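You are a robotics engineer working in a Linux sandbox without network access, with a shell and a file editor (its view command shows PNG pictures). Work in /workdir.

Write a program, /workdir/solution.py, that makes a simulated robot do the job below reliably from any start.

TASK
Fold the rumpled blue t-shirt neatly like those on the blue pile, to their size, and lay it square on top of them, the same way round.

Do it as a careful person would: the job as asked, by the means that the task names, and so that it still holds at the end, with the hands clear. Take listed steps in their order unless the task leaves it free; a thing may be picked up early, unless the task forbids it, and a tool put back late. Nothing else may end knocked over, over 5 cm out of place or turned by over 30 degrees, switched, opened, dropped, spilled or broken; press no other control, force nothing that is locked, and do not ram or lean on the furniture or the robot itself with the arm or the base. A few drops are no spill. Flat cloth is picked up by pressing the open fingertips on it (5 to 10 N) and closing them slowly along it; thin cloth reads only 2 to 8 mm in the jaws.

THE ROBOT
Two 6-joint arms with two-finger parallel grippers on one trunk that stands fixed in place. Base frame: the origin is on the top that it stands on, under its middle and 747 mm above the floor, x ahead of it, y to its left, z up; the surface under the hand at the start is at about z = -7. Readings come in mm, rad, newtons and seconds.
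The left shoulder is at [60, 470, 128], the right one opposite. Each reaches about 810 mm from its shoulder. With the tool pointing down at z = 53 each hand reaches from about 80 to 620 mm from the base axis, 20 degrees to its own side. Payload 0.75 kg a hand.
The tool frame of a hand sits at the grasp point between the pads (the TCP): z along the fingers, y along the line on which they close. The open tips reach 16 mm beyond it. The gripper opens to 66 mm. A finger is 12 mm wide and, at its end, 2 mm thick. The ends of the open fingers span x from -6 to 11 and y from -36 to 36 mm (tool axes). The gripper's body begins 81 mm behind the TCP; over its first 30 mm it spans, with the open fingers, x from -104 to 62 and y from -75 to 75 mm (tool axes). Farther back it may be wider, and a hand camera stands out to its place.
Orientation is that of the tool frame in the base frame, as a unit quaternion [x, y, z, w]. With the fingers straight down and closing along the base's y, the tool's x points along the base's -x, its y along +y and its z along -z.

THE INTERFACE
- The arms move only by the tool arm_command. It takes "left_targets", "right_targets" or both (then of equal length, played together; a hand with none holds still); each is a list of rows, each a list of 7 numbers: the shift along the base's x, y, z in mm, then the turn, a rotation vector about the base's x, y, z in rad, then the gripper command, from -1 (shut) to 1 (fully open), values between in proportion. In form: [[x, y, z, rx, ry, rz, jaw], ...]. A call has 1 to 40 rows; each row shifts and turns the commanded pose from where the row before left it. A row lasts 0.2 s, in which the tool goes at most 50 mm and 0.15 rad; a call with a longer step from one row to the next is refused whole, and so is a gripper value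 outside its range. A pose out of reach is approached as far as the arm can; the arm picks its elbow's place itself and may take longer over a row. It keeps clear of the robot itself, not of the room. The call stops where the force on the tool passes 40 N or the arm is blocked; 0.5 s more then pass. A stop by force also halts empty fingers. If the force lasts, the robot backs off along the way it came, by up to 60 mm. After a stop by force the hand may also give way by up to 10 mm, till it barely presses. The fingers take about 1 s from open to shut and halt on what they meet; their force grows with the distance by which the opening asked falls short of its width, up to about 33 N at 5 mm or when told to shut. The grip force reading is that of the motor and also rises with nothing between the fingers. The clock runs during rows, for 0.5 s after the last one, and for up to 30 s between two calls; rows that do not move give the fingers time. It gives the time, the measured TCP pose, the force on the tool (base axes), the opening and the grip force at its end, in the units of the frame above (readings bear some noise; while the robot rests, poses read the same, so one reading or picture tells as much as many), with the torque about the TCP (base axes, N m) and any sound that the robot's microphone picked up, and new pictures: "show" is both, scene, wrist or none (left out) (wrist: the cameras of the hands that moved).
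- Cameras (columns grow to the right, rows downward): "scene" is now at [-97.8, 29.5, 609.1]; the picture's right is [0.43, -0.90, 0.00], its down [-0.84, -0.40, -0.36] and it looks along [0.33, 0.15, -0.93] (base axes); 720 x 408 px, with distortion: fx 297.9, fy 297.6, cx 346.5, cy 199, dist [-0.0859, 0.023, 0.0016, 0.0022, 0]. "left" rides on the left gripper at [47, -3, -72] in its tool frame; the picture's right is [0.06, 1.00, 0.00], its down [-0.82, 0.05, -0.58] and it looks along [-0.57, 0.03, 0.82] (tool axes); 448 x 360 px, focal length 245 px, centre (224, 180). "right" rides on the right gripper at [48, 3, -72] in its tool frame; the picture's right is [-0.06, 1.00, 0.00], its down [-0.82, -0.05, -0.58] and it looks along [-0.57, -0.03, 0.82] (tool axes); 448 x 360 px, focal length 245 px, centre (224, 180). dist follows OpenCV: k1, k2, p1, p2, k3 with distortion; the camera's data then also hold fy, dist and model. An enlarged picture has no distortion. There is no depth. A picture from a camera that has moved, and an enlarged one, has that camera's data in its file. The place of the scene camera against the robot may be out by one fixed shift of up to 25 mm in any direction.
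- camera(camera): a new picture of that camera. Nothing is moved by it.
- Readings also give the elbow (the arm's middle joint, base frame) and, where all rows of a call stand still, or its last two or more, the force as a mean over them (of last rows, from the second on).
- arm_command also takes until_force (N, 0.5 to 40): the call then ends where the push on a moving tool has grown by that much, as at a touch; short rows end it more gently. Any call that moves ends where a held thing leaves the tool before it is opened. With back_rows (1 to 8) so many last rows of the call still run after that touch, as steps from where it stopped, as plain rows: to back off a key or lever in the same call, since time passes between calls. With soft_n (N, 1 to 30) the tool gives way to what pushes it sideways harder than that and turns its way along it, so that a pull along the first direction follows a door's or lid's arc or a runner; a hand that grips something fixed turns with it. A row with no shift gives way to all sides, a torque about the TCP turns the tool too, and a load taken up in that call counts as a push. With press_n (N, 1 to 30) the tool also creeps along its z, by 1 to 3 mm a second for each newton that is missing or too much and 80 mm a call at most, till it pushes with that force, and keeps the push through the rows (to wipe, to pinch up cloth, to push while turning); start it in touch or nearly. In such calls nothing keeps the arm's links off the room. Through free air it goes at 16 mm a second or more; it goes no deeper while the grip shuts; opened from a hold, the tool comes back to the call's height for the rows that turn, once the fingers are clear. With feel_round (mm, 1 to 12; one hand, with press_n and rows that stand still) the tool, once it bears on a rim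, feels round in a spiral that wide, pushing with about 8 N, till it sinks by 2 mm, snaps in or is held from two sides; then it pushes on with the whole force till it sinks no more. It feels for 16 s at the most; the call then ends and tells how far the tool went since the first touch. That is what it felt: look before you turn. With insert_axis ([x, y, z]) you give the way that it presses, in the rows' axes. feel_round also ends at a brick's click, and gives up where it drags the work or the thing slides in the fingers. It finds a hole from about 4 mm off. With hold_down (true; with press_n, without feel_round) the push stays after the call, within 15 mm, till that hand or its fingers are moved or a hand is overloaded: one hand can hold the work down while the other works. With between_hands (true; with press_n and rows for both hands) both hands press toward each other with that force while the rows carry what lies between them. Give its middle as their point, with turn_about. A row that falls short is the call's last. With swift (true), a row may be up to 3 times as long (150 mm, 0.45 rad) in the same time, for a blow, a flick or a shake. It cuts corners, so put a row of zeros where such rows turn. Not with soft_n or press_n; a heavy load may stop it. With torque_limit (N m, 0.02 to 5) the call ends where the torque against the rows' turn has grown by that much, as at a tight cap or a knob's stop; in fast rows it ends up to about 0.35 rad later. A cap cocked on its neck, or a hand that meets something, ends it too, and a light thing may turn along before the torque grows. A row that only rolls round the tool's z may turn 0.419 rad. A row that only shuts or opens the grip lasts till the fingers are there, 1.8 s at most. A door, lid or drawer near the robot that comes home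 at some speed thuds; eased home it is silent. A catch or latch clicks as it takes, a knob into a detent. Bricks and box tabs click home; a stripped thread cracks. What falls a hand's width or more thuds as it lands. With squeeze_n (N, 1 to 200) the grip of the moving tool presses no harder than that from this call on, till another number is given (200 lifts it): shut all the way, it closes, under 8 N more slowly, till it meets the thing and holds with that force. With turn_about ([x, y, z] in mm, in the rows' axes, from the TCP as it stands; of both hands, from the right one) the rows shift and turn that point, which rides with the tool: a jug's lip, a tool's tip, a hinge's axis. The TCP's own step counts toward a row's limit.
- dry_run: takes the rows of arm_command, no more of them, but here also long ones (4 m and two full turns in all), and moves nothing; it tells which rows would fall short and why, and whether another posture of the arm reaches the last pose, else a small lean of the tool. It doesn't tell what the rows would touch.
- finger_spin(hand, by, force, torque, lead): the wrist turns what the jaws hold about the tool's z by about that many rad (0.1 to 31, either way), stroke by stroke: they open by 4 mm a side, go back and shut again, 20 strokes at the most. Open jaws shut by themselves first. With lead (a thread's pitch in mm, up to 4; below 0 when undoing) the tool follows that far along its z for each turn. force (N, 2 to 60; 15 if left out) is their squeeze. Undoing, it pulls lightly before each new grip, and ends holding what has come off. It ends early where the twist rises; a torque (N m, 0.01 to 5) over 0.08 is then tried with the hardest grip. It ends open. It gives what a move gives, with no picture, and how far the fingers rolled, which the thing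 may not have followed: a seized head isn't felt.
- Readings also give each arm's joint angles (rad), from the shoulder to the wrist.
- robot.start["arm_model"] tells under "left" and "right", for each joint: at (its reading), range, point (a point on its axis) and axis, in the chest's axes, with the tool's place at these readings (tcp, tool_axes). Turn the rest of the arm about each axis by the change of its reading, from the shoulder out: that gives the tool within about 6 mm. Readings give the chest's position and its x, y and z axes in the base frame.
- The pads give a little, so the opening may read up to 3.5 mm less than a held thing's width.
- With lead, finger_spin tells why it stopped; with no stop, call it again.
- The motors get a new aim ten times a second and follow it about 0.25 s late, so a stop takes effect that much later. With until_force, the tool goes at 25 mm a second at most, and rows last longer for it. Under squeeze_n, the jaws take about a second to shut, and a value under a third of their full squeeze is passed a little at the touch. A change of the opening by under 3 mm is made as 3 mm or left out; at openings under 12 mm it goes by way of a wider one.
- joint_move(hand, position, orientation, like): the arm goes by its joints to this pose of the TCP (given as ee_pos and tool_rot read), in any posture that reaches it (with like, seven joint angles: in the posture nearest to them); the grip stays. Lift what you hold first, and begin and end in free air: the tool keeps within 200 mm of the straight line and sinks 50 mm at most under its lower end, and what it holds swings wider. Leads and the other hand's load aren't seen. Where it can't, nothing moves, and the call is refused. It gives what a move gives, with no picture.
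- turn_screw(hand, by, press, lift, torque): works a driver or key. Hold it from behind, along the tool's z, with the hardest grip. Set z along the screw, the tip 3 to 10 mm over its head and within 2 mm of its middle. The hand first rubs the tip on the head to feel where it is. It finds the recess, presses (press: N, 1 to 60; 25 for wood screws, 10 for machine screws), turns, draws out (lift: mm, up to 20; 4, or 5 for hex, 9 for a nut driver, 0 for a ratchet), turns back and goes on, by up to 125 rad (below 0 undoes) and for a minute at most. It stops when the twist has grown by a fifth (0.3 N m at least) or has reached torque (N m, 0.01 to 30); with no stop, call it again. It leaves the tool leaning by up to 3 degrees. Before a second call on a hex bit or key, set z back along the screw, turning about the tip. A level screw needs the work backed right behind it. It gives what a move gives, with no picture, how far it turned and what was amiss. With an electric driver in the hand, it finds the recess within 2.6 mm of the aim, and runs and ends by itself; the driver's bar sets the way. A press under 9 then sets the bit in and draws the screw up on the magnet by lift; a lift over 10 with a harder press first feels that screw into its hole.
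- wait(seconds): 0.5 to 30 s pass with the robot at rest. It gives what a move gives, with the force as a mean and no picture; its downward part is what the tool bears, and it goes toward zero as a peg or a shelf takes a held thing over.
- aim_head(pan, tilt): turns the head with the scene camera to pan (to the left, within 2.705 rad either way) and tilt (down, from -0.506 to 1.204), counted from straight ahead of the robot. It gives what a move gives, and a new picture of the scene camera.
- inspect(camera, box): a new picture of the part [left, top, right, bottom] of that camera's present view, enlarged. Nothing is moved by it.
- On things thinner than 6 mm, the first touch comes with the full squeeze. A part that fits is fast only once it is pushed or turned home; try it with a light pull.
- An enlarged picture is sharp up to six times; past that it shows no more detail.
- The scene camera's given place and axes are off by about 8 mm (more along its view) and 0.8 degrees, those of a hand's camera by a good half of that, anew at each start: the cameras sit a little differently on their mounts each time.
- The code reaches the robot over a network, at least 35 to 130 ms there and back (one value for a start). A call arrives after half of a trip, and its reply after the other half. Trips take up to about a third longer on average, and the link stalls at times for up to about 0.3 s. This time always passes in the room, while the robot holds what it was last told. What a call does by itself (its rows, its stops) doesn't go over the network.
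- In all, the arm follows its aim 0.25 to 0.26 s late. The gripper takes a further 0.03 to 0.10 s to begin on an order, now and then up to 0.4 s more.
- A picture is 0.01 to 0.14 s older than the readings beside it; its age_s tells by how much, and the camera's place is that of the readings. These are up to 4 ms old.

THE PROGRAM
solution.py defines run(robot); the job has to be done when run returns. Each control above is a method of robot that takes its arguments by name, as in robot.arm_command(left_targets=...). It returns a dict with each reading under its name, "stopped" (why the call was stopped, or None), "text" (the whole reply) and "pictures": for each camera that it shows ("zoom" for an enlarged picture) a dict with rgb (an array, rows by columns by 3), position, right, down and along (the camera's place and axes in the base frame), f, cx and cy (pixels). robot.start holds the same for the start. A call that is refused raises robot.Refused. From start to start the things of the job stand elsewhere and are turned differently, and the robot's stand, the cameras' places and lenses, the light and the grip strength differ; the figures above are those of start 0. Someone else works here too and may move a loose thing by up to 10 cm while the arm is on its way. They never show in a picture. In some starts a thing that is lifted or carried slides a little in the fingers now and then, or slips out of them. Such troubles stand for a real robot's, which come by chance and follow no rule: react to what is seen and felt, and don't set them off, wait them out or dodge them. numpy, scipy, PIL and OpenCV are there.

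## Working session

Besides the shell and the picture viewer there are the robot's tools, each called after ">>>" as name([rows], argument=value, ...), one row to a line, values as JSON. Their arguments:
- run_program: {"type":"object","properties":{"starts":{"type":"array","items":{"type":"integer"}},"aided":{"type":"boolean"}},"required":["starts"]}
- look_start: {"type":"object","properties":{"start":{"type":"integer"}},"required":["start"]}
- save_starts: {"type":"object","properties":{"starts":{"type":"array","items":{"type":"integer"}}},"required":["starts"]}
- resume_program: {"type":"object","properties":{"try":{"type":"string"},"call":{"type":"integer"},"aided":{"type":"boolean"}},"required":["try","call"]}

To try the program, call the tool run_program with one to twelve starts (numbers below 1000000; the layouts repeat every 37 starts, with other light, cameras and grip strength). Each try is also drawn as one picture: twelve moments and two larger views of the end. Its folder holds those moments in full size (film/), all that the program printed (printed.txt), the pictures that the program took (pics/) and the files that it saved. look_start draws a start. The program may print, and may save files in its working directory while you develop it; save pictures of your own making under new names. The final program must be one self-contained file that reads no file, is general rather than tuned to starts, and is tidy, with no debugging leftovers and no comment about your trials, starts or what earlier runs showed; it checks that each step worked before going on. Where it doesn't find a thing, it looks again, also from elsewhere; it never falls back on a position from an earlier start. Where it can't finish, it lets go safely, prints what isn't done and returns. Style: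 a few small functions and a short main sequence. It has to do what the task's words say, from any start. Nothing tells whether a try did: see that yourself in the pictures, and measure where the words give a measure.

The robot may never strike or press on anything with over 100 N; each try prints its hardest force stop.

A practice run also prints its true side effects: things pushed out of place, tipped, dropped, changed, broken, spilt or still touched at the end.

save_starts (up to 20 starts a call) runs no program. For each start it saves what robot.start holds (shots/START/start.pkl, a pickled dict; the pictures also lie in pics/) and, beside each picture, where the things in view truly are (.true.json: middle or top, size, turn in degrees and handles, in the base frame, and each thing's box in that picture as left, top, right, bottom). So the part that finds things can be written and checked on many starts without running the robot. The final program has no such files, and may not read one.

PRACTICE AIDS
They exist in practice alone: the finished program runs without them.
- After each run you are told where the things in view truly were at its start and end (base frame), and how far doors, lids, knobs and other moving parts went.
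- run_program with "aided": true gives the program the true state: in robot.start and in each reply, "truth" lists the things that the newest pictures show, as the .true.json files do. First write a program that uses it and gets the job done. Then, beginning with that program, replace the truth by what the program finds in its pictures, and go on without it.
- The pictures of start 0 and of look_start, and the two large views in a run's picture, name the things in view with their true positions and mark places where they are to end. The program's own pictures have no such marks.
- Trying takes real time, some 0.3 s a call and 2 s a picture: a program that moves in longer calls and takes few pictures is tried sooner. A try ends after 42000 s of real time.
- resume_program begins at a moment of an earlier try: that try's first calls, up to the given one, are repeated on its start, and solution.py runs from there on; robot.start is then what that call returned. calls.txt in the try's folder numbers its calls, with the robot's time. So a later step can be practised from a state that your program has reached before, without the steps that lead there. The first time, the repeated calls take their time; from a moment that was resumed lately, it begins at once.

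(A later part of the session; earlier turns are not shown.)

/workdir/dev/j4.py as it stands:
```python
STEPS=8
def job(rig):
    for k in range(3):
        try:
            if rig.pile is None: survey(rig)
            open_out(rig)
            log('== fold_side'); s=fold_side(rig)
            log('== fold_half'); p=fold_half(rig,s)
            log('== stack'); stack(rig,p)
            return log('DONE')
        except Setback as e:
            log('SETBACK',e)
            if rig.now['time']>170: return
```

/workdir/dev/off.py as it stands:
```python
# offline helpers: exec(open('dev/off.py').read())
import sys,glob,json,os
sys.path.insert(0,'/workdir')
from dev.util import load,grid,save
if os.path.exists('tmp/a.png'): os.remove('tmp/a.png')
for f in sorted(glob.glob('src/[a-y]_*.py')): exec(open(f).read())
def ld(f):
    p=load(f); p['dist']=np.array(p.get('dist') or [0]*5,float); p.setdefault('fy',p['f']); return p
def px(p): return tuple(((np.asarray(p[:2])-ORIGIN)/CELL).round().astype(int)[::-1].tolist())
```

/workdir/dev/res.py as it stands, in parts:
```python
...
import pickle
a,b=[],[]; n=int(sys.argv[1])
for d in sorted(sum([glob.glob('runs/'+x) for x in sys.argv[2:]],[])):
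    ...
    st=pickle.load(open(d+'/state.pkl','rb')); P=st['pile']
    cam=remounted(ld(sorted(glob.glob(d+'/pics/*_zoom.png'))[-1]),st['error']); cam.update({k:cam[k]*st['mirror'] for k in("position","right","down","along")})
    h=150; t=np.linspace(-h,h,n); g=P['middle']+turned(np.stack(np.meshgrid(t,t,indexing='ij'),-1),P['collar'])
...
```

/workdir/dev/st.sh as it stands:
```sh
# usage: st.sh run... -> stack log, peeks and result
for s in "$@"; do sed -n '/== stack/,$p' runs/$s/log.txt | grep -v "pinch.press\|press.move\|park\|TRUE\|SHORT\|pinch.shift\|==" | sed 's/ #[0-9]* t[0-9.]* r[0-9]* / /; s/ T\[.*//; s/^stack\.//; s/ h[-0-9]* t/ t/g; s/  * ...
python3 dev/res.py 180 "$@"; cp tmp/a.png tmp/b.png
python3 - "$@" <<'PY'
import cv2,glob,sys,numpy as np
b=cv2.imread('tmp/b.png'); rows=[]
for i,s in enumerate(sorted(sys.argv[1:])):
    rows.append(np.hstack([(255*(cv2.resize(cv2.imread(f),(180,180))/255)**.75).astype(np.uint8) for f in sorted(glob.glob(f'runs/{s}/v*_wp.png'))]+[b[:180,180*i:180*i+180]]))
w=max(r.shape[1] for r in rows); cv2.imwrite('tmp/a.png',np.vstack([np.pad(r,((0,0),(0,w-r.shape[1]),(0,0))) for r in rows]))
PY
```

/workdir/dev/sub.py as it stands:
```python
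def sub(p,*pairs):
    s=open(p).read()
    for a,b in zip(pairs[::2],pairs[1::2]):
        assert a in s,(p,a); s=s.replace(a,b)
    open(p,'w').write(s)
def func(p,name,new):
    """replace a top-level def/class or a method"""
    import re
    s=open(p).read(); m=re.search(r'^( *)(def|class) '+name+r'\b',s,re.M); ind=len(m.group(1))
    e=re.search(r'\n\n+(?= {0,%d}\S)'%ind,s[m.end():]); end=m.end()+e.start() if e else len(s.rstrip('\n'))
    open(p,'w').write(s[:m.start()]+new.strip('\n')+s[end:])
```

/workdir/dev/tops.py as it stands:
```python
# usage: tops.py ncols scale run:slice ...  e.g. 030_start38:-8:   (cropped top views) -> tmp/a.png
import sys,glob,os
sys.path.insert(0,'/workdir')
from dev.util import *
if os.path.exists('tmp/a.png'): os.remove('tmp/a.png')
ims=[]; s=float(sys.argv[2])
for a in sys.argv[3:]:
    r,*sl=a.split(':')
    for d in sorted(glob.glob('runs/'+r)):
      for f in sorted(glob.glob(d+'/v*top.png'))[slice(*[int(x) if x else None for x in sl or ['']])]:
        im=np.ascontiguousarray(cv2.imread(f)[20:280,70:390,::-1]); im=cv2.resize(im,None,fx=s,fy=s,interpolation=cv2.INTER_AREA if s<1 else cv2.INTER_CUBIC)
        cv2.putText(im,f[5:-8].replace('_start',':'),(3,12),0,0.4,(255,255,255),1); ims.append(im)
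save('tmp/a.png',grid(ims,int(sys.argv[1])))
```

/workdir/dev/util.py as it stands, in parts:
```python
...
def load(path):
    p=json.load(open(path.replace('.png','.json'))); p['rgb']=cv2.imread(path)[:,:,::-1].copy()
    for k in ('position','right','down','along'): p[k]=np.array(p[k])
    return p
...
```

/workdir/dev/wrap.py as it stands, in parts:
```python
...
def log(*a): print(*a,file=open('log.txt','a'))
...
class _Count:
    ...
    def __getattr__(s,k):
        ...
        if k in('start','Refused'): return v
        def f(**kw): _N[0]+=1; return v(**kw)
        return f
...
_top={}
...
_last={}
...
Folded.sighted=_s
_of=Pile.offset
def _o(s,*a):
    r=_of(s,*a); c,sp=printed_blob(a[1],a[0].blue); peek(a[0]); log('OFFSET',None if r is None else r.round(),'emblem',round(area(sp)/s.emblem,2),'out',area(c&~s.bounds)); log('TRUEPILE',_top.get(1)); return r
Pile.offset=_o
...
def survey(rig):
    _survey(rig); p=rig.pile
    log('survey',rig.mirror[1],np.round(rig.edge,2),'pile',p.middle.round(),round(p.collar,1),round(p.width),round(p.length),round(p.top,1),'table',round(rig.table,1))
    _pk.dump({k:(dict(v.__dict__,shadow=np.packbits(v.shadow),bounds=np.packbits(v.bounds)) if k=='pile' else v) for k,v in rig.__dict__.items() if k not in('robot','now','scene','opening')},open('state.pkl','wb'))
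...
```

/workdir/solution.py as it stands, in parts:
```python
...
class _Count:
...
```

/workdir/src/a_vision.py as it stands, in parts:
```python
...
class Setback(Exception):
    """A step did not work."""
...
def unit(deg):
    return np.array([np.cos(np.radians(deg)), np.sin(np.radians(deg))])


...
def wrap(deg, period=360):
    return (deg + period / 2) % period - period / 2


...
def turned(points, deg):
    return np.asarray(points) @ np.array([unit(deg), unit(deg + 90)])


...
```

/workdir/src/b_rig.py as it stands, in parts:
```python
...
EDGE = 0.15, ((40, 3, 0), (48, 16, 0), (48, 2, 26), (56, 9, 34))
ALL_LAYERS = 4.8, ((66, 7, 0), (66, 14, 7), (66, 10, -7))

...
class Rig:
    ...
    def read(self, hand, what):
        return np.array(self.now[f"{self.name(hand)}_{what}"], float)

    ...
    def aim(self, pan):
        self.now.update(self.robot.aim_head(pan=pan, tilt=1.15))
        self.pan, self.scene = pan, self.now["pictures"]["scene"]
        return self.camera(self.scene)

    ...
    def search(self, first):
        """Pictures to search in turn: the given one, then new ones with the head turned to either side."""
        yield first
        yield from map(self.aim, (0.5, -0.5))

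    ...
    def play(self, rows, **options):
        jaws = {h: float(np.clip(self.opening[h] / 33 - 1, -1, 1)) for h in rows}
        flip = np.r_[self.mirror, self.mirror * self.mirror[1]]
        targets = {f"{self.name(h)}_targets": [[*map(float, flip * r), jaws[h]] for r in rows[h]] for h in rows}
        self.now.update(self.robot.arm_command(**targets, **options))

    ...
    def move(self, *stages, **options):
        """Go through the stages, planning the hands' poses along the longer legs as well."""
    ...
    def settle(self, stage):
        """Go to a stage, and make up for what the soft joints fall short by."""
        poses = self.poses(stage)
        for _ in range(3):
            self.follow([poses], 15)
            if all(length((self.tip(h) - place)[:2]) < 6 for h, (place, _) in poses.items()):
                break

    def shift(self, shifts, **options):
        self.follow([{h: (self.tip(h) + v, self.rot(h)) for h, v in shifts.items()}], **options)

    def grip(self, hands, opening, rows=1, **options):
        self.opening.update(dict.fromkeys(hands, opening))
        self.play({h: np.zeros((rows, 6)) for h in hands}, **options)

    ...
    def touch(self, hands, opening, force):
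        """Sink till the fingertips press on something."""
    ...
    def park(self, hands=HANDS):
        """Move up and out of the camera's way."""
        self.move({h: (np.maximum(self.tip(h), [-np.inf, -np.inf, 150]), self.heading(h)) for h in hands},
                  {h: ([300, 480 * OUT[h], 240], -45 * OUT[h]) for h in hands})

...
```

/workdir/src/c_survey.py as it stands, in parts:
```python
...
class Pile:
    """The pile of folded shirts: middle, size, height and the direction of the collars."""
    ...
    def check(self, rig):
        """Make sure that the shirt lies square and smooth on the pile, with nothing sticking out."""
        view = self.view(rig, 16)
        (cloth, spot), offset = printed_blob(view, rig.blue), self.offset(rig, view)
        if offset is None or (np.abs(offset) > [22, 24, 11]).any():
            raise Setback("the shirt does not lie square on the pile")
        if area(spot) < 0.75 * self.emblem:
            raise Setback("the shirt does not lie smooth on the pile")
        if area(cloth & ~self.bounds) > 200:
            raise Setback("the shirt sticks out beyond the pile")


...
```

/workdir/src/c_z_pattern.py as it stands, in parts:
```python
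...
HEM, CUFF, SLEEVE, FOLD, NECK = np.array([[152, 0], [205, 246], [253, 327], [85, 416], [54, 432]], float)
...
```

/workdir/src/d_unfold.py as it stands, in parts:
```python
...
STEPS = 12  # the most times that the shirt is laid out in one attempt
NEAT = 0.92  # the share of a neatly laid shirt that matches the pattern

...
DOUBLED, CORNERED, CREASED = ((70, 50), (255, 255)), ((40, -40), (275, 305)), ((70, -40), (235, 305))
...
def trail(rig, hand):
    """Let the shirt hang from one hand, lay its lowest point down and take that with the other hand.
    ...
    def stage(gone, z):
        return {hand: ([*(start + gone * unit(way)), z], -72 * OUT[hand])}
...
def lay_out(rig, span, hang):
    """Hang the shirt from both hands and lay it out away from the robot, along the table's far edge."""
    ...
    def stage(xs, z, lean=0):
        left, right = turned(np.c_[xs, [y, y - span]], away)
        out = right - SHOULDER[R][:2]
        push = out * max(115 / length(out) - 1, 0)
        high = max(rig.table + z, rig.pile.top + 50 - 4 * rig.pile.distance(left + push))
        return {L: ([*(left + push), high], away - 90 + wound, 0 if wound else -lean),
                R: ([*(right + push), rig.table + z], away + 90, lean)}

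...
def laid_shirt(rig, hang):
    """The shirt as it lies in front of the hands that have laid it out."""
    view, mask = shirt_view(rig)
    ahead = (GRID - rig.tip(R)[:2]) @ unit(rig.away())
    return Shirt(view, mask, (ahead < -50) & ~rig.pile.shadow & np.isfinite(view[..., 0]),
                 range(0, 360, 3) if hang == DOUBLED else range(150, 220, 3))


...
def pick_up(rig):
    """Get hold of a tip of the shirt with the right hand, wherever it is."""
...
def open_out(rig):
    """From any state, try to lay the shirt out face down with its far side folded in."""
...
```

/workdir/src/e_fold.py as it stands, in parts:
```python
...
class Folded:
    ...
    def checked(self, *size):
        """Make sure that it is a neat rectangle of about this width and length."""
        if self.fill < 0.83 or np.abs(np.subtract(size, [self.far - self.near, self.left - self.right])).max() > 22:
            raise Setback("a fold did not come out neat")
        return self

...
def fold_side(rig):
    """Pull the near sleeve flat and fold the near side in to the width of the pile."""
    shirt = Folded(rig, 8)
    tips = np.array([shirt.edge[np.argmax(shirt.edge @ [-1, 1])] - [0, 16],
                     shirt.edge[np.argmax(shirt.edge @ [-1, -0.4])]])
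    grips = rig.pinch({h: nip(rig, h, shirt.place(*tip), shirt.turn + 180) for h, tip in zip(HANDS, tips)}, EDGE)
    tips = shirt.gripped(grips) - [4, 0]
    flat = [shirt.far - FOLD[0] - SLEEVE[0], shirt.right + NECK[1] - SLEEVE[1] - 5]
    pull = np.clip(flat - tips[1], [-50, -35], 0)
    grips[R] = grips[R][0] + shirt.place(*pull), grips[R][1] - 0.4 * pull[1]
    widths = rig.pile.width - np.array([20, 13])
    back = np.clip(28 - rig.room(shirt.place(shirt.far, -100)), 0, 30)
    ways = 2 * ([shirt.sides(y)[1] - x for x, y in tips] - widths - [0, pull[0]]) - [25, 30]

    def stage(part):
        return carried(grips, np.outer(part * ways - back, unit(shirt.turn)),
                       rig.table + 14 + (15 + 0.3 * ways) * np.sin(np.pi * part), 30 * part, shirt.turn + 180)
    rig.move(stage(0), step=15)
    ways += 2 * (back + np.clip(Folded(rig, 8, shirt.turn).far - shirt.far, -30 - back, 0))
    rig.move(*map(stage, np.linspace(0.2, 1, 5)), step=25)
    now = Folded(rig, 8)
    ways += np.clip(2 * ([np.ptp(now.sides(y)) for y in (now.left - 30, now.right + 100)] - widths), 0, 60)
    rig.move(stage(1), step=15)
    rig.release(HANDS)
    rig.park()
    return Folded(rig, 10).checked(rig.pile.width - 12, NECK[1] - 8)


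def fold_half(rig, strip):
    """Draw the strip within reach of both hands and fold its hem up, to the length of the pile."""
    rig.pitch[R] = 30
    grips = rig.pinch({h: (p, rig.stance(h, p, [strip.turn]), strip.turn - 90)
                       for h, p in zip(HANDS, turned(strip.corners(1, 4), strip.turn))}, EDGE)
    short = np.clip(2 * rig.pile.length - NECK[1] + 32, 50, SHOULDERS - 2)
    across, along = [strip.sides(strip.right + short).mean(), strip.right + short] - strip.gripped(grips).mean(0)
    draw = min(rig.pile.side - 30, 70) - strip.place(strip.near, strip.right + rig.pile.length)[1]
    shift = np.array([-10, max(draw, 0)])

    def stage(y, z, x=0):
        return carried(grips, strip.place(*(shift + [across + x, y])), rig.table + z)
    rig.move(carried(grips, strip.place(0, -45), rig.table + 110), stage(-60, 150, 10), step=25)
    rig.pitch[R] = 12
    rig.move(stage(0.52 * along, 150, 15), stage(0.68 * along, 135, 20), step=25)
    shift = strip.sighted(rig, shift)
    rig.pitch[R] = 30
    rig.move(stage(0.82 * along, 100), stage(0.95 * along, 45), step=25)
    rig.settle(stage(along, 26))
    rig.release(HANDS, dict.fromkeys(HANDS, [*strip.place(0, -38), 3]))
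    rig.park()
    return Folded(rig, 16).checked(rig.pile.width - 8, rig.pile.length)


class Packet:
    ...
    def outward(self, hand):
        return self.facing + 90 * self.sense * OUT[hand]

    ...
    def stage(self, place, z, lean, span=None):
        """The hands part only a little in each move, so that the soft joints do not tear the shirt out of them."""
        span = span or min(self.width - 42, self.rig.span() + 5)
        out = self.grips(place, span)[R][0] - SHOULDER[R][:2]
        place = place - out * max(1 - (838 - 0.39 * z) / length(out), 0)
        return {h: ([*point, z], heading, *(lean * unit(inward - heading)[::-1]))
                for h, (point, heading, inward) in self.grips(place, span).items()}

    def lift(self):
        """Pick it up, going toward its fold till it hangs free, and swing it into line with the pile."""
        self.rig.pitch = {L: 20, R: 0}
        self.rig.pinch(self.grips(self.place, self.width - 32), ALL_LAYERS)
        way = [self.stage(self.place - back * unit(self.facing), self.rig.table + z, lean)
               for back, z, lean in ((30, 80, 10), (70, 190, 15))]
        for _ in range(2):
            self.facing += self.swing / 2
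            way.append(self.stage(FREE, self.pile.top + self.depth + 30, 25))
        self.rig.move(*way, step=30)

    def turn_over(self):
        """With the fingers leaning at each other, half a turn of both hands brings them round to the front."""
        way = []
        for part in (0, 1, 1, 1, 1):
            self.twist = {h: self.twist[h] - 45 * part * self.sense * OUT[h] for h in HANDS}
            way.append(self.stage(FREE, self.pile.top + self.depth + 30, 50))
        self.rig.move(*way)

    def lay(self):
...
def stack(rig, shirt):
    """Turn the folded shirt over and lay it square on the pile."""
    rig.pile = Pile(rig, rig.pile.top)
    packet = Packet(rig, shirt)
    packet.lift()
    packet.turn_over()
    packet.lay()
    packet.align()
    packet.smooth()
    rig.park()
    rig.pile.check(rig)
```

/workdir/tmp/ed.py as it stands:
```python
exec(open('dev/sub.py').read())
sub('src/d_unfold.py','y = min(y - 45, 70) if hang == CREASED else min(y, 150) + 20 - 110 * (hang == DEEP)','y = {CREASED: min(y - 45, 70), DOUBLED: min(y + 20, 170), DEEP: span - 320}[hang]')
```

View /workdir/tmp/b.png

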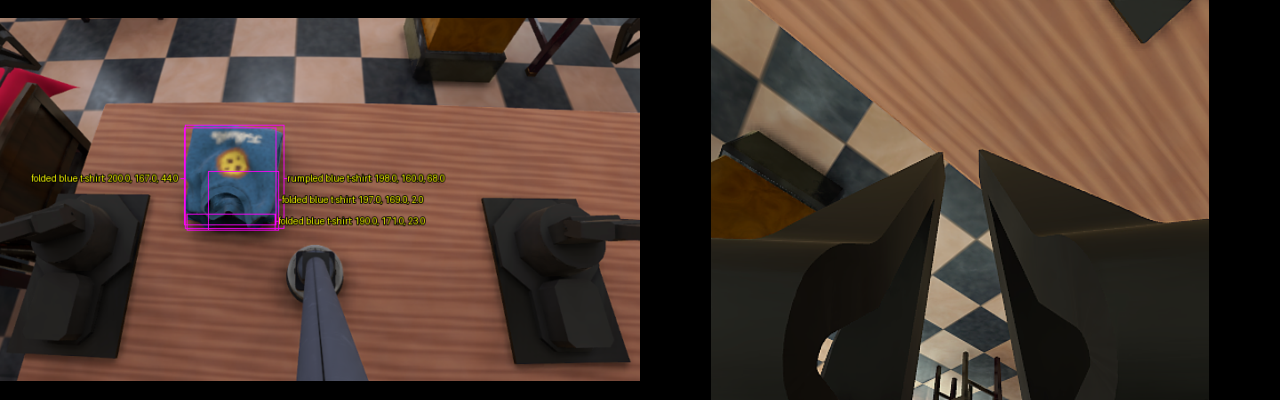

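```bash
cd /workdir && bash dev/st.sh 059_start81 059_start96 059_start88 | grep -v "press.touch\|lift\.\|turn_over\|smooth.move" | awk '{if($1=="smooth.touch.grip"){l=$0;next} if(l){print l;l=""} print}'; bash dev/st.sh 059_start81 059_start96 059_start88 059_start91 059_start84 >/dev/null; python3 - <<'E'
import cv2
im=cv2.imread('/workdir/tmp/a.png')[:,:720]; cv2.imwrite('/workdir/tmp/a.png',cv2.resize(im,None,fx=1.25,fy=1.25,interpolation=cv2.INTER_CUBIC))
E
```

```text
lay.move |l [-19,282,254] t45 F[6,-4,-7] g7.3 |r [-4,143,250] t45 F[0,-7,-6] g5.2 
lay.move |l [-27,285,212] t40 F[-5,-4,3] g7.3 |r [-14,148,212] t45 F[-1,5,3] g5.2 
lay.move |l [98,288,121] t49 F[-2,-3,4] g7.3 |r [111,151,121] t45 F[0,6,3] g5.2 
lay.settle |l [137,286,81] t40 F[-3,-9,-1] g7.3 |r [138,151,80] t45 F[-3,10,0] g5.6 
lay.settle |l [136,288,82] t41 F[-3,-12,-2] g7.3 |r [144,151,79] t45 F[-7,3,-1] g5.6 
OFFSET [-26. 6. -2.] emblem 1.01 out 4.0
align.settle |l [140,288,84] t34 F[4,-11,-3] g7.3 |r [159,152,85] t45 F[-9,3,-2] g5.6 
OFFSET [-15. -3. 4.] emblem 0.99 out 136.0
align.settle |l [153,289,87] t31 F[8,-14,2] g7.3 |r [168,152,86] t45 F[-7,5,0] g5.6 
OFFSET [-5. -2. 0.] emblem 0.96 out 164.0
align.settle |l [152,290,87] t31 F[9,-15,4] g7.3 |r [172,154,87] t45 F[-2,14,1] g5.6 
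smooth.grip |l [151,295,83] t30 F[1,-3,4] g32.2 |r [162,155,87] t45 F[-1,2,0] g32.5 
smooth.shift |l [143,329,97] t29 F[1,-2,-6] g32.2 |r [189,119,96] t43 F[3,11,-3] g32.5 
smooth.shift |l [144,328,140] t29 F[2,0,-6] g32.2 |r [188,117,137] t43 F[0,1,-7] g32.5 
smooth.settle |l [154,266,91] t32 F[-1,1,5] g12.2 |r [161,179,95] t40 F[0,2,4] g12.6 
smooth.touch.grip |l [154,266,75] t31 F[0,1,7] g12.2 |r [161,179,66] t40 F[0,3,5] g12.2 
smooth |l [153,286,74] t32 F[3,-10,4] g11.5 |r [161,167,62] t41 F[3,16,6] g11.2 
smooth.shift |l [148,294,121] t30 F[2,-1,-6] g12.2 |r [161,162,92] t38 F[0,1,-4] g12.6 
OFFSET [-0. 6. 2.] emblem 0.96 out 148.0
DONE
lay.move |l [334,219,251] t45 F[-10,-5,-5] g7.0 |r [332,89,252] t46 F[-8,-7,-6] g6.8 
lay.move |l [339,227,199] t38 F[8,-11,2] g7.2 |r [335,95,209] t45 F[1,9,3] g7.0 
lay.move |l [211,238,120] t35 F[7,-14,-1] g7.0 |r [216,100,106] t45 F[5,23,2] g7.4 
lay.settle |l [176,238,78] t35 F[6,-15,1] g7.1 |r [179,99,82] t45 F[3,16,1] g7.2 
OFFSET [-40. -9. 4.] emblem 0.0 out 0.0
align.settle |l [159,238,79] t35 F[-6,-9,-3] g7.0 |r [155,101,76] t45 F[4,18,0] g7.2 
OFFSET [-18. -3. -2.] emblem 0.79 out 0.0
align.settle |l [151,236,80] t35 F[-7,-7,-2] g7.0 |r [144,100,74] t45 F[5,20,-2] g7.3 
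OFFSET [-6. -1. -6.] emblem 0.77 out 0.0
align.settle |l [144,237,81] t36 F[-5,-8,-3] g7.0 |r [140,100,75] t45 F[3,16,-4] g7.2 
smooth.grip |l [146,238,80] t36 F[2,1,3] g32.0 |r [140,103,78] t45 F[1,0,-1] g32.2 
smooth.shift |l [146,270,98] t36 F[4,-5,0] g32.0 |r [134,68,102] t44 F[2,11,-3] g32.2 
smooth.shift |l [143,273,138] t35 F[0,-2,-6] g32.0 |r [135,66,140] t43 F[0,0,-6] g32.2 
smooth.settle |l [147,207,89] t38 F[2,0,4] g12.0 |r [142,128,90] t40 F[-1,2,4] g12.0 
smooth.settle |l [143,213,81] t37 F[5,-2,2] g12.0 |r [141,124,82] t40 F[1,4,3] g12.0 
smooth.touch.grip |l [143,213,77] t37 F[1,0,5] g12.0 |r [141,124,75] t41 F[0,2,4] g11.9 
smooth |l [143,236,70] t36 F[4,-6,-2] g12.0 |r [139,113,70] t41 F[2,15,6] g10.6 
smooth.shift |l [141,239,123] t36 F[0,-1,-6] g12.0 |r [138,106,103] t38 F[0,-1,-6] g12.1 
OFFSET [ 2. -1. -2.] emblem 0.94 out 0.0
DONE
lay.move |l [388,280,235] t37 F[-13,-5,-6] g5.5 |r [371,156,233] t60 F[-8,-5,-4] g7.9 
lay.move |l [392,288,195] t37 F[0,-8,3] g6.0 |r [377,162,193] t53 F[-8,-7,-5] g7.9 
lay.move |l [276,308,106] t20 F[6,-16,-1] g6.7 |r [269,175,106] t45 F[5,22,2] g8.2 
lay.settle |l [243,313,78] t21 F[7,-14,0] g6.5 |r [236,180,79] t45 F[5,20,2] g8.2 
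OFFSET [-37. -11. 2.] emblem 0.0 out 0.0
align.settle |l [234,312,79] t23 F[6,-15,0] g6.5 |r [220,180,73] t45 F[8,26,0] g8.4 
OFFSET [-19. -8. -8.] emblem 0.0 out 0.0
align.settle |l [224,315,77] t21 F[-1,-16,-8] g6.7 |r [210,181,74] t45 F[3,16,-4] g8.4 
OFFSET [-9. -7. -8.] emblem 0.0 out 0.0
align.settle |l [226,312,84] t21 F[-9,-11,-5] g6.5 |r [209,182,78] t45 F[2,15,-3] g8.2 
smooth.grip |l [224,309,85] t22 F[-3,1,-1] g31.9 |r [208,179,75] t44 F[0,7,-2] g32.2 
smooth.shift |l [232,346,97] t20 F[1,-2,-7] g31.9 |r [205,150,100] t43 F[3,13,-2] g32.2 
smooth.shift |l [234,349,142] t20 F[1,0,-6] g31.9 |r [205,148,139] t43 F[0,1,-5] g32.2 
smooth.settle |l [226,286,89] t21 F[0,1,6] g12.0 |r [210,205,87] t40 F[-1,-3,3] g12.0 
smooth.settle |l [223,292,82] t20 F[2,-2,4] g12.0 |r [213,203,82] t40 F[0,-1,3] g12.0 
smooth.touch.grip |l [223,293,77] t20 F[0,-1,6] g12.0 |r [214,204,75] t41 F[1,3,8] g11.8 
smooth |l [227,315,70] t20 F[8,-5,0] g11.8 |r [212,191,73] t41 F[4,19,7] g10.6 
smooth.shift |l [223,318,121] t20 F[1,0,-6] g12.0 |r [211,186,98] t37 F[0,0,-6] g12.0 
OFFSET [-7. -7. 2.] emblem 0.88 out 0.0
DONE
```

View /workdir/tmp/a.png

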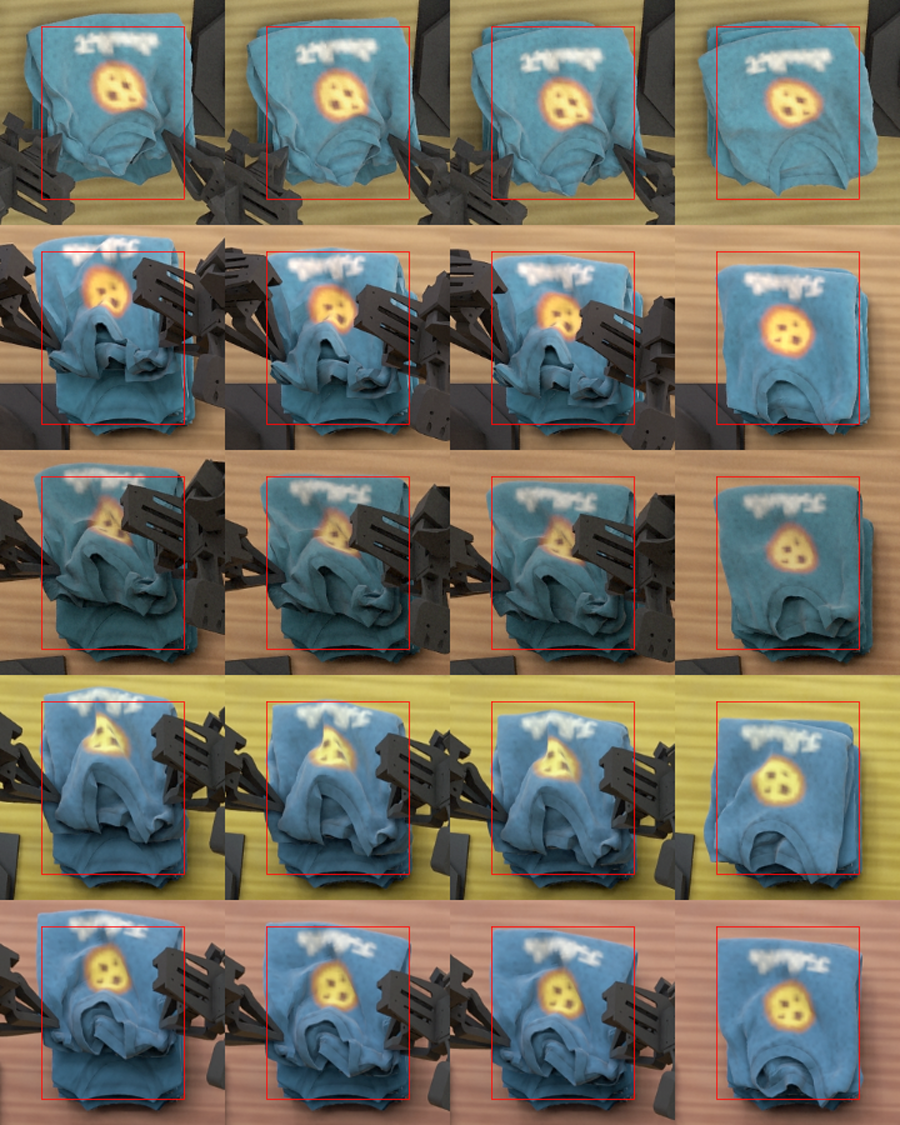

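```bash
cd /workdir && grep -h "PILE MOVED" -H runs/*/log.txt | sed 's/runs.//; s/.log.txt:PILE MOVED//' | awk '{s=$0; gsub(/[][]/," ",s); n=split(s,a," "); m=0; for(i=n-3;i<=n;i++){v=a[i]<0?-a[i]:a[i]; if(v>m)m=v} if(m>=7)print $0}' | head -30; ls -d runs/0[3-5]* | wc -l; python3 dev/tops.py 6 0.5 059_start74:0:9 059_start90:0:12 059_start98:0:9
```

```text
039_start46 55 open_out.lay_out.move [ 1.  7.  0. -3.]
045_start60 50 open_out.trail.move [-34. -27.   0. -20.]
045_start60 117 pinch.press.settle [ -2. -27.  31.  -4.]
045_start60 118 pinch.press.grip [-24. -25. -19.  24.]
045_start60 119 fold_half.pinch.grip [ 2.  0. -8. -3.]
045_start60 121 fold_half.move [ 0.  7. -6. -3.]
047_start43 10 survey.park.move [-1. -7.  0. -3.]
047_start43 87 pinch.press.settle [4. 8. 9. 0.]
047_start43 89 take_tip.pinch.grip [7. 7. 0. 4.]
047_start43 90 take_tip.pinch.shift [-1. -2. -9. -1.]
048_start39 120 stack.release.shift [-12. -22.  -1.   8.]
048_start41 142 stack.release.shift [18. 19.  1. 10.]
048_start45 123 stack.release.shift [-10. -25.   0.   8.]
048_start48 126 stack.release.shift [-14. -19.  -1.   8.]
048_start58 121 stack.release.shift [-3. -7. -3.  2.]
048_start60 150 stack.release.shift [ -3. -11.  -1.   3.]
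048_start62 123 stack.release.shift [-17. -25.  -1.  12.]
131
```

View /workdir/tmp/a.png

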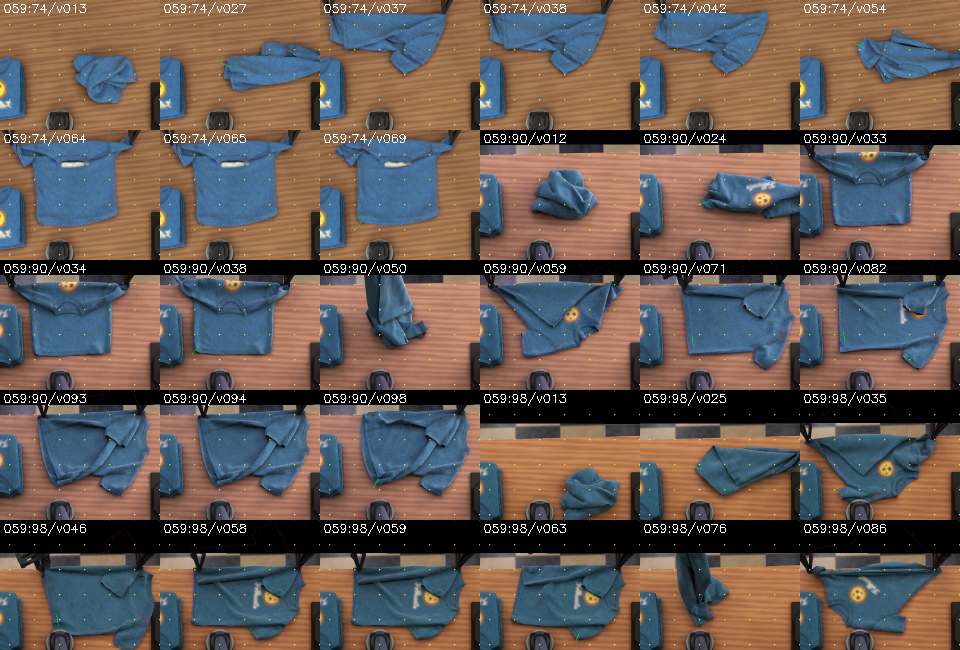

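```bash
cd /workdir && for d in runs/04[5678]_* runs/059_*; do python3 - $d <<'E'
import re,sys
s=open(sys.argv[1]+'/log.txt').read()
if '== fold_side' in s:
    a,b=s.split('== fold_side')[:2]
    sh=re.findall(r'shirt ([\d.]+) \[.*\] ([\d.]+) (\w+) (\d+)',a)
    E=re.search(r'survey \S+ \[\s*([\d.e+]+)',s)
    F=re.findall(r'size (\d+ \d+ ?[\d.]*)',b)
    print(sys.argv[1][5:],E and round(float(E[1])),len(sh),[x[:2] for x in sh[-2:]],sh[-1][3],F[3:5])
E
done | tr -d "'"
```

```text
045_start39 400 4 [(0.97, 3.8), (0.97, 3.5)] 79736 [171 429, 178 214]
045_start42 440 4 [(0.97, 4.4), (0.98, 4.4)] 81996 [173 435, 191 217]
045_start43 368 4 [(0.94, 7.6), (0.95, 5.8)] 77660 []
045_start45 420 4 [(0.95, 6.0), (0.92, 10.3)] 67504 [159 423, 171 223]
045_start46 684 8 [(0.96, 3.8), (0.97, 3.0)] 77028 [173 418]
045_start58 480 4 [(0.96, 4.7), (0.97, 4.3)] 75928 [162 425, 174 215]
045_start60 368 5 [(0.98, 3.1), (0.97, 4.7)] 81092 [173 428, 185 214]
046_start39 400 4 [(0.97, 4.0), (0.97, 4.3)] 80992 [174 425, 189 213]
046_start40 468 4 [(0.96, 4.9), (0.96, 5.1)] 78200 [175 417, 182 217]
046_start45 420 4 [(0.96, 6.3), (0.95, 6.6)] 79140 [166 423, 183 209]
046_start60 368 5 [(0.98, 4.0), (0.97, 4.6)] 87192 [179 427, 194 211]
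047_start39 400 5 [(0.98, 3.6), (0.98, 3.6)] 83916 [170 428, 174 225]
047_start41 592 4 [(0.93, 7.5), (0.95, 5.8)] 81520 [174 433, 184 227]
047_start42 440 4 [(0.98, 3.6), (0.98, 4.2)] 83780 [176 430, 181 217]
047_start43 368 6 [(0.97, 3.9), (0.98, 3.8)] 84720 [175 428, 195 217]
047_start45 420 4 [(0.95, 5.8), (0.96, 6.1)] 78376 [169 429, 172 219]
047_start46 684 4 [(0.93, 6.5), (0.94, 6.7)] 74880 [174 416, 192 220]
047_start48 436 4 [(0.94, 5.8), (0.97, 4.8)] 77236 [167 421, 176 234]
047_start58 480 4 [(0.97, 4.0), (0.96, 4.8)] 80564 [174 422, 178 221]
047_start60 368 5 [(0.98, 3.7), (0.97, 3.9)] 85160 [178 428, 197 215]
047_start62 440 4 [(0.96, 5.2), (0.98, 3.8)] 80664 [173 426, 175 222]
048_start39 400 4 [(0.98, 4.0), (0.98, 3.8)] 83624 [175 426, 179 220]
048_start41 592 4 [(0.97, 4.0), (0.98, 2.9)] 78544 [174 431, 182 239]
048_start45 420 4 [(0.96, 4.5), (0.97, 5.3)] 83568 [168 427, 178 219]
048_start46 684 4 [(0.94, 5.9), (0.95, 5.1)] 76872 [179 414, 188 225]
048_start48 436 4 [(0.95, 5.5), (0.97, 4.3)] 77148 [171 417, 173 226]
048_start58 480 4 [(0.97, 4.1), (0.96, 4.3)] 78668 [171 422, 174 218]
048_start60 368 5 [(0.98, 3.4), (0.97, 3.8)] 86600 [178 427, 183 213]
048_start62 440 4 [(0.97, 5.0), (0.97, 4.4)] 80920 [174 425, 175 219]
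059_start75 480 4 [(0.98, 3.7), (0.99, 4.2)] 85268 [176 430 0.9, 200 216 0.88]
059_start81 628 4 [(0.95, 5.2), (0.94, 7.2)] 87368 [180 428 0.9, 198 220 0.85]
059_start84 428 4 [(0.94, 6.7), (0.97, 4.8)] 82600 [174 423 0.91, 174 218 0.89]
059_start86 360 4 [(0.96, 7.0), (0.96, 5.8)] 81924 [173 426 0.91, 176 218 0.9]
059_start87 412 4 [(0.96, 4.4), (0.97, 3.4)] 86168 [176 423 0.93, 176 218 0.92]
059_start88 460 4 [(0.96, 4.7), (0.96, 6.5)] 86308 [170 427 0.92, 172 208 0.92]
059_start91 448 4 [(0.97, 5.0), (0.97, 4.0)] 83636 [170 422 0.87, 177 212 0.9]
059_start94 396 4 [(0.97, 3.6), (0.92, 8.4)] 85308 [174 421 0.92, 175 223 0.9]
059_start96 428 4 [(0.96, 4.9), (0.96, 4.1)] 85420 [170 428 0.93, 176 222 0.9]
```

```bash
cd /workdir && mkdir -p dev/v12 && cp src/*.py dev/v12/ && cat dev/sub.py dev/mk.py && cat dev/fake.py | head -70
```

```text
def sub(p,*pairs):
    s=open(p).read()
    for a,b in zip(pairs[::2],pairs[1::2]):
        assert a in s,(p,a); s=s.replace(a,b)
    open(p,'w').write(s)
def func(p,name,new):
    """replace a top-level def/class or a method"""
    import re
    s=open(p).read(); m=re.search(r'^( *)(def|class) '+name+r'\b',s,re.M); ind=len(m.group(1))
    e=re.search(r'\n\n+(?= {0,%d}\S)'%ind,s[m.end():]); end=m.end()+e.start() if e else len(s.rstrip('\n'))
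    open(p,'w').write(s[:m.start()]+new.strip('\n')+s[end:])
# usage: mk.py dev/jN.py [run call]  -> solution.py = src/[a-y]_*.py + dev/wrap.py + job (+ saved survey state for resuming)
import sys,glob,zlib,base64
s=''.join(open(f).read() for f in sorted(glob.glob('src/[a-y]_*.py')))+open('dev/wrap.py').read()+open(sys.argv[1]).read()
if len(sys.argv)>2:
    import re
    st={}
    for run,n in zip(sys.argv[2::2],sys.argv[3::2]):
        t=float(re.search(r'#%s t([\d.]+)'%n,open(f'runs/{run}/log.txt').read())[1])
        st[t]=(base64.b64encode(zlib.compress(open(f'runs/{run}/state.pkl','rb').read())),int(n))
    print(list(st)); s+='\nSTATE=%r\n'%st
compile(s,'s','exec'); open('solution.py','w').write(s)
# kinematic smoke test of the motion code: python3 dev/fake.py [pilex piley collar E]
exec(open('dev/off.py').read())
import pickle
a=[float(v) for v in sys.argv[1:5] if v!='-q'] or [176,163,186,420]
POSES=[]
class Fake:
    def __init__(s):
        s.start={'time':0,'stopped':None}
        for h in HANDS: s.start.update({h+'_ee_pos':np.array([300,480*OUT[h],240.]),h+'_tool_rot':[0,1,0,0],h+'_finger_gap':40,h+'_force':[0,0,20]})
        s.n=dict(s.start)
    def arm_command(s,**k):
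        out=[]
        for h in HANDS:
            rows=k.get(h+'_targets') or []
            for r in rows:
                assert length(r[:3])<=50 and length(r[3:6])<=.15,r
                s.n[h+'_ee_pos']=s.n[h+'_ee_pos']+r[:3]; s.n[h+'_tool_rot']=(Rotation.from_rotvec(r[3:6])*Rotation.from_quat(s.n[h+'_tool_rot'])).as_quat(); s.n[h+'_finger_gap']=max(33*(r[6]+1),5)
            n=len(rows) or 0
        return dict(s.n)
rig=Rig(Fake()); rig.edge=(a[3],0.0)
P=Pile.__new__(Pile); P.__dict__=dict(top=58,middle=np.array(a[:2]),width=189,length=229,collar=wrap(a[2]),side=a[1]-100,shadow=GRID[...,0]>1e9); rig.pile=P
Pile.offset=lambda *k:np.array([-12.,-8,2])
Pile.view=Pile.check=lambda *k:None
Pile=lambda *k:P
_poses=Rig.poses
def poses(s,stage):
    r=_poses(s,stage); POSES.append(r); t=[]
    for h,(p,q) in r.items():
        z=q.apply([0,0,1]); o=s.options(h,*stage[h]); i=np.argmin((o[0]*q.inv()).magnitude())
        e=(q*DOWN.inv()).as_euler('ZXY',degrees=True)
        t.append(f"{h[0]} {p.round().astype(int).tolist()} h{e[0]:.0f} r{e[1]:.0f} p{-e[2]:.0f} c{o[1][i]:.0f}")
    if '-q' not in sys.argv: print('  ',' | '.join(t))
    return r
Rig.poses=poses
def poly(pts):
    m=np.zeros(CELLS,np.uint8); cv2.fillPoly(m,[np.int32([px(p) for p in pts])],1); return m>0
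M=[]
Folded.sighted=lambda s,rig,g:np.array(g)
wr=peek=lambda *a:0
def shirt_view(rig,*k): return None,(M.pop(0) if len(M)>1 else M[0])
X=min(a[3]-18,372); Y=min(a[1]-95-55,70)+20
def rect(x0,x1,y0,y1): return poly([[x0,y0],[x1,y0],[x1,y1],[x0,y1]])
M[:]=[poly([[X-95+min(u,95),Y-v] for u,v in RIM]),rect(X-170,X,Y-418,Y)]
print('fold_side'); S=fold_side(rig)
F=min(P.side-30,70); BITE=30
M[:]=[rect(X-177,X-7,F-220,F)]
print('fold_half'); p=fold_half(rig,S)
print('stack'); stack(rig,p)
print('lay'); rig.opening={L:0,R:0}
for sp,hg in ((370,CORNERED),): lay_out(rig,sp,hg)
take_tip=lambda *a:0; print('trail'); trail(rig,L)
rig.opening[L]=0; print('clear'); rig.clear(); print('ok')
```

```bash
cd /workdir && python3 - <<'E'
exec(open('dev/sub.py').read())
sub('src/b_rig.py','ALL_LAYERS = 4.8, ((66, 7, 0), (66, 14, 7), (66, 10, -7))','ALL_LAYERS = 4.8, ((66, 7, 0), (66, 7, 15), (66, 7, 26))')
sub('src/c_survey.py','[22, 24, 11]','[18, 19, 9]')
sub('src/d_unfold.py','NEAT = 0.92 ','NEAT = 0.93 ')
sub('src/e_fold.py',
'np.array([20, 13])','np.array([25, 14])',
'checked(rig.pile.width - 12, NECK[1] - 8)','checked(rig.pile.width - 18, NECK[1] - 8)',
'checked(rig.pile.width - 8, rig.pile.length)','checked(rig.pile.width - 15, rig.pile.length - 2)',
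'self.rig.span() + 5)','self.rig.span() + 7)',
'''self.width - 32), ALL_LAYERS)
        way = [self.stage(self.place - back * unit(self.facing), self.rig.table + z, lean)
''','''self.width - 37), ALL_LAYERS)
        span = self.rig.span() - 8
        way = [self.stage(self.place - back * unit(self.facing), self.rig.table + z, lean, span)
''',
'self.pile.top + self.depth + 30, 25))','self.pile.top + self.depth + 30, 25, span))',
'''self.pile.top + self.depth + 30, 50))
        self.rig.move(*way)
''','''self.pile.top + self.depth + 30, 50, self.rig.span()))
        self.rig.move(*way)
        if min(self.rig.read(h, "finger_gap") for h in HANDS) < 3.3:
            raise Setback("some layers slipped out of the fingers")
''')
func('src/e_fold.py','smooth','''
    def let_go(self):
        """Slip the fingers out sideways."""
        self.rig.grip(HANDS, 32)
        self.rig.shift({h: [*(32 * unit(self.outward(h))), rise] for h, rise in zip(HANDS, (20, 30))}, step=12)
        self.rig.shift(dict.fromkeys(HANDS, [0, 0, 45]))

    def smooth(self, ahead, span, strokes):
        """Press it down on both sides, so far ahead of where it was held, and stroke it outward."""
        rig, place = self.rig, self.place + ahead * unit(self.pile.collar)
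        rig.opening = dict.fromkeys(HANDS, 12)
        rig.move(self.stage(place, self.pile.top + 75, 38, span))
        rig.settle(self.stage(place, self.pile.top + 30, 38, span))
        rig.touch(HANDS, 12, 2)
        rig.play({h: [[*(way / 4 * unit(self.outward(h))), 0, 0, 0, 0]] * 4 for h, way in zip(HANDS, strokes)},
                 press_n=2, insert_axis=[0, 0, -1])
        rig.shift(dict.fromkeys(HANDS, [0, 0, 60]))
''')
sub('src/e_fold.py','    packet.smooth()\n','    packet.let_go()\n    packet.smooth(0, 90, (24, 18))\n    packet.smooth(22, 116, (17, 16))\n')
sub('dev/wrap.py',"log('TRUEPILE',_top.get(1)); return r","_true(a[0]); return r",
"_of=Pile.offset","""def _true(rig):
    T=_last.get('truth') or []; s=[t for t in T if 'own_corners' in t]; p=_top.get(1)
    if s and p:
        s=s[0]; a=p['yaw']+90; a+=180*(abs(wrap(a*rig.mirror[1]-rig.pile.collar))>90)
        f=lambda v:(turned(np.array(v)[...,:2]-p['centre'][:2],-a)*[1,rig.mirror[1]]).round().astype(int).tolist()
        log('TRUEP c',f(s['centre']),'corners',f(s['corners']),'neck',f(s['neck']),'mid/top',s['centre'][2]-p['centre'][2]-10,s['top_z']-p['centre'][2]-10,'open',s.get('lies_open'))
_of=Pile.offset""",
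"def f(**kw): _N[0]+=1; return v(**kw)","def f(**kw): _N[0]+=1; r=v(**kw); _last['truth']=r.get('truth'); return r")
open('dev/j4.py','w').write('''STEPS=10
def job(rig):
    for k in range(5):
        try:
            if rig.pile is None: survey(rig)
            open_out(rig)
            log('== fold_side'); s=fold_side(rig)
            log('== fold_half'); p=fold_half(rig,s)
            log('== stack'); stack(rig,p)
            log('DONE')
            if rig.now['time']<290 and int(abs(rig.robot.start['left_ee_pos'][0])*10)%2:
                pick_up(rig); lay_out(rig,trail(rig,R),DOUBLED); laid_shirt(rig,DOUBLED); rig.aim(0.0); rig.grip([L],0)
            return
        except Setback as e:
            log('SETBACK',e)
            if rig.now['time']>330 or 'DONE' in open('log.txt').read(): return
''')
s=open('dev/res.py').read()
s=s.replace("ld(sorted(glob.glob(d+'/pics/*_zoom.png'))[-1])","ld(zoom(d,s))").replace("a,b=[],[]","""import re
def zoom(d,s):
    k=int(re.findall(r'stack.park.move #(\\d+)',s)[-1])+1
    c=[int(l.split()[0].strip(':.')) for l in open(d+'/calls.txt') if 'inspect' in l]
    return sorted(glob.glob(d+'/pics/*_zoom.png'))[-sum(x>=k for x in c) if k in c else -1]
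a,b=[],[]""")
open('dev/res.py','w').write(s)
E
head -14 runs/059_start96/calls.txt | cut -c1-80; tail -3 runs/059_start96/calls.txt | cut -c1-80; grep stack.park runs/059_start96/log.txt | cut -c1-40; python3 dev/fake.py 176 163 186 420 | sed -n '/^stack/,/^lay/p' | cut -c1-120 | sed -n '4,9p;24,40p'; python3 dev/fake.py 150 200 160 360 -q; python3 dev/fake.py 110 220 5 630 -q
```

```text
1 2.0 s arm_command
2 3.6 s aim_head
3 3.8 s inspect
4 6.6 s arm_command
5 7.8 s arm_command
6 9.3 s arm_command
7 10.9 s arm_command
8 12.5 s arm_command
9 14.1 s arm_command
10 16.9 s arm_command
11 17.0 s inspect
12 17.2 s inspect
13 20.7 s arm_command
14 21.9 s arm_command
133 268.0 s arm_command
134 273.9 s arm_command
135 274.0 s inspect
stack.park.move #134 t273.9 r4097  |l [2
   l [336, 26, 142] h-79 r-5 p21 c0 | r [234, -215, 142] h-56 r5 p-0 c0
   l [348, -126, 110] h-90 r-7 p39 c9 | r [212, -126, 110] h-90 r7 p-0 c0
   l [348, -126, 45] h-90 r-7 p33 c4 | r [212, -126, 45] h-90 r7 p-0 c0
   l [348, -126, 10] h-90 r-7 p30 c2 | r [212, -126, 10] h-90 r7 p-0 c0
   l [344, -96, 82] h-90 r-10 p30 c3 | r [216, -96, 82] h-90 r10 p0 c0
   l [344, -56, 192] h-90 r-10 p33 c6 | r [216, -56, 192] h-89 r15 p-0 c0
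   l [142, 225, 84] h-179 r35 p12 c9 | r [145, 95, 84] h-179 r-45 p-0 c0
   l [137, 224, 84] h179 r35 p12 c9 | r [134, 94, 84] h179 r-45 p3 c0
   l [137, 204, 133] h179 r40 p18 c0 | r [135, 114, 133] h179 r-40 p-0 c0
   l [137, 204, 88] h179 r35 p15 c1 | r [135, 114, 88] h179 r-40 p-0 c0
   l [115, 214, 133] h179 r40 p21 c0 | r [113, 98, 133] h179 r-40 p-0 c0
   l [115, 214, 88] h179 r35 p18 c1 | r [113, 98, 88] h179 r-35 p3 c1
   l [115, 231, 150] h179 r0 p21 c0 | r [112, 82, 150] h179 r-10 p-0 c8
   l [162, 294, 172] h-147 r0 p21 c0 | r [159, -58, 172] h145 r0 p-0 c0
   l [208, 356, 195] h-113 r0 p21 c0 | r [206, -199, 195] h112 r0 p-0 c0
   l [254, 418, 218] h-79 r0 p21 c0 | r [253, -339, 218] h78 r0 p-0 c0
   l [300, 480, 240] h-45 r0 p21 c0 | r [300, -480, 240] h45 r0 p-0 c0
lay
fold_side
fold_half
stack
lay
trail
clear
ok
fold_side
fold_half
stack
lay
trail
clear
ok
```

```bash
cd /workdir && python3 dev/mk.py dev/j4.py && cd tmp && rm -f log.txt && python3 - <<'E'
import json,glob,types
exec(open('../solution.py').read())
d=json.load(open(sorted(glob.glob('../shots/*/pics/*scene*.true.json'))[0])); d=d if isinstance(d,list) else d['things']
class X:
    start={}
    def inspect(s,**k): return {'truth':d}
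_Count(X()).inspect(); _top[1]=dict(centre=[135.,-229,45],yaw=-93.)
_true(types.SimpleNamespace(mirror=np.array([1,-1,1.]),pile=types.SimpleNamespace(collar=3)))
print(open('log.txt').read())
E
cd ..; grep -c "let_go" solution.py; tail -16 solution.py | head -3; python3 dev/res.py 100 059_start96
```

```text
TRUEP c [33, -402] corners [[-43, -336], [114, -293], [88, -503], [-69, -458]] neck [55, -515] mid/top -37.0 11.0 open 0.24

2
STEPS=10
def job(rig):
    for k in range(5):
```

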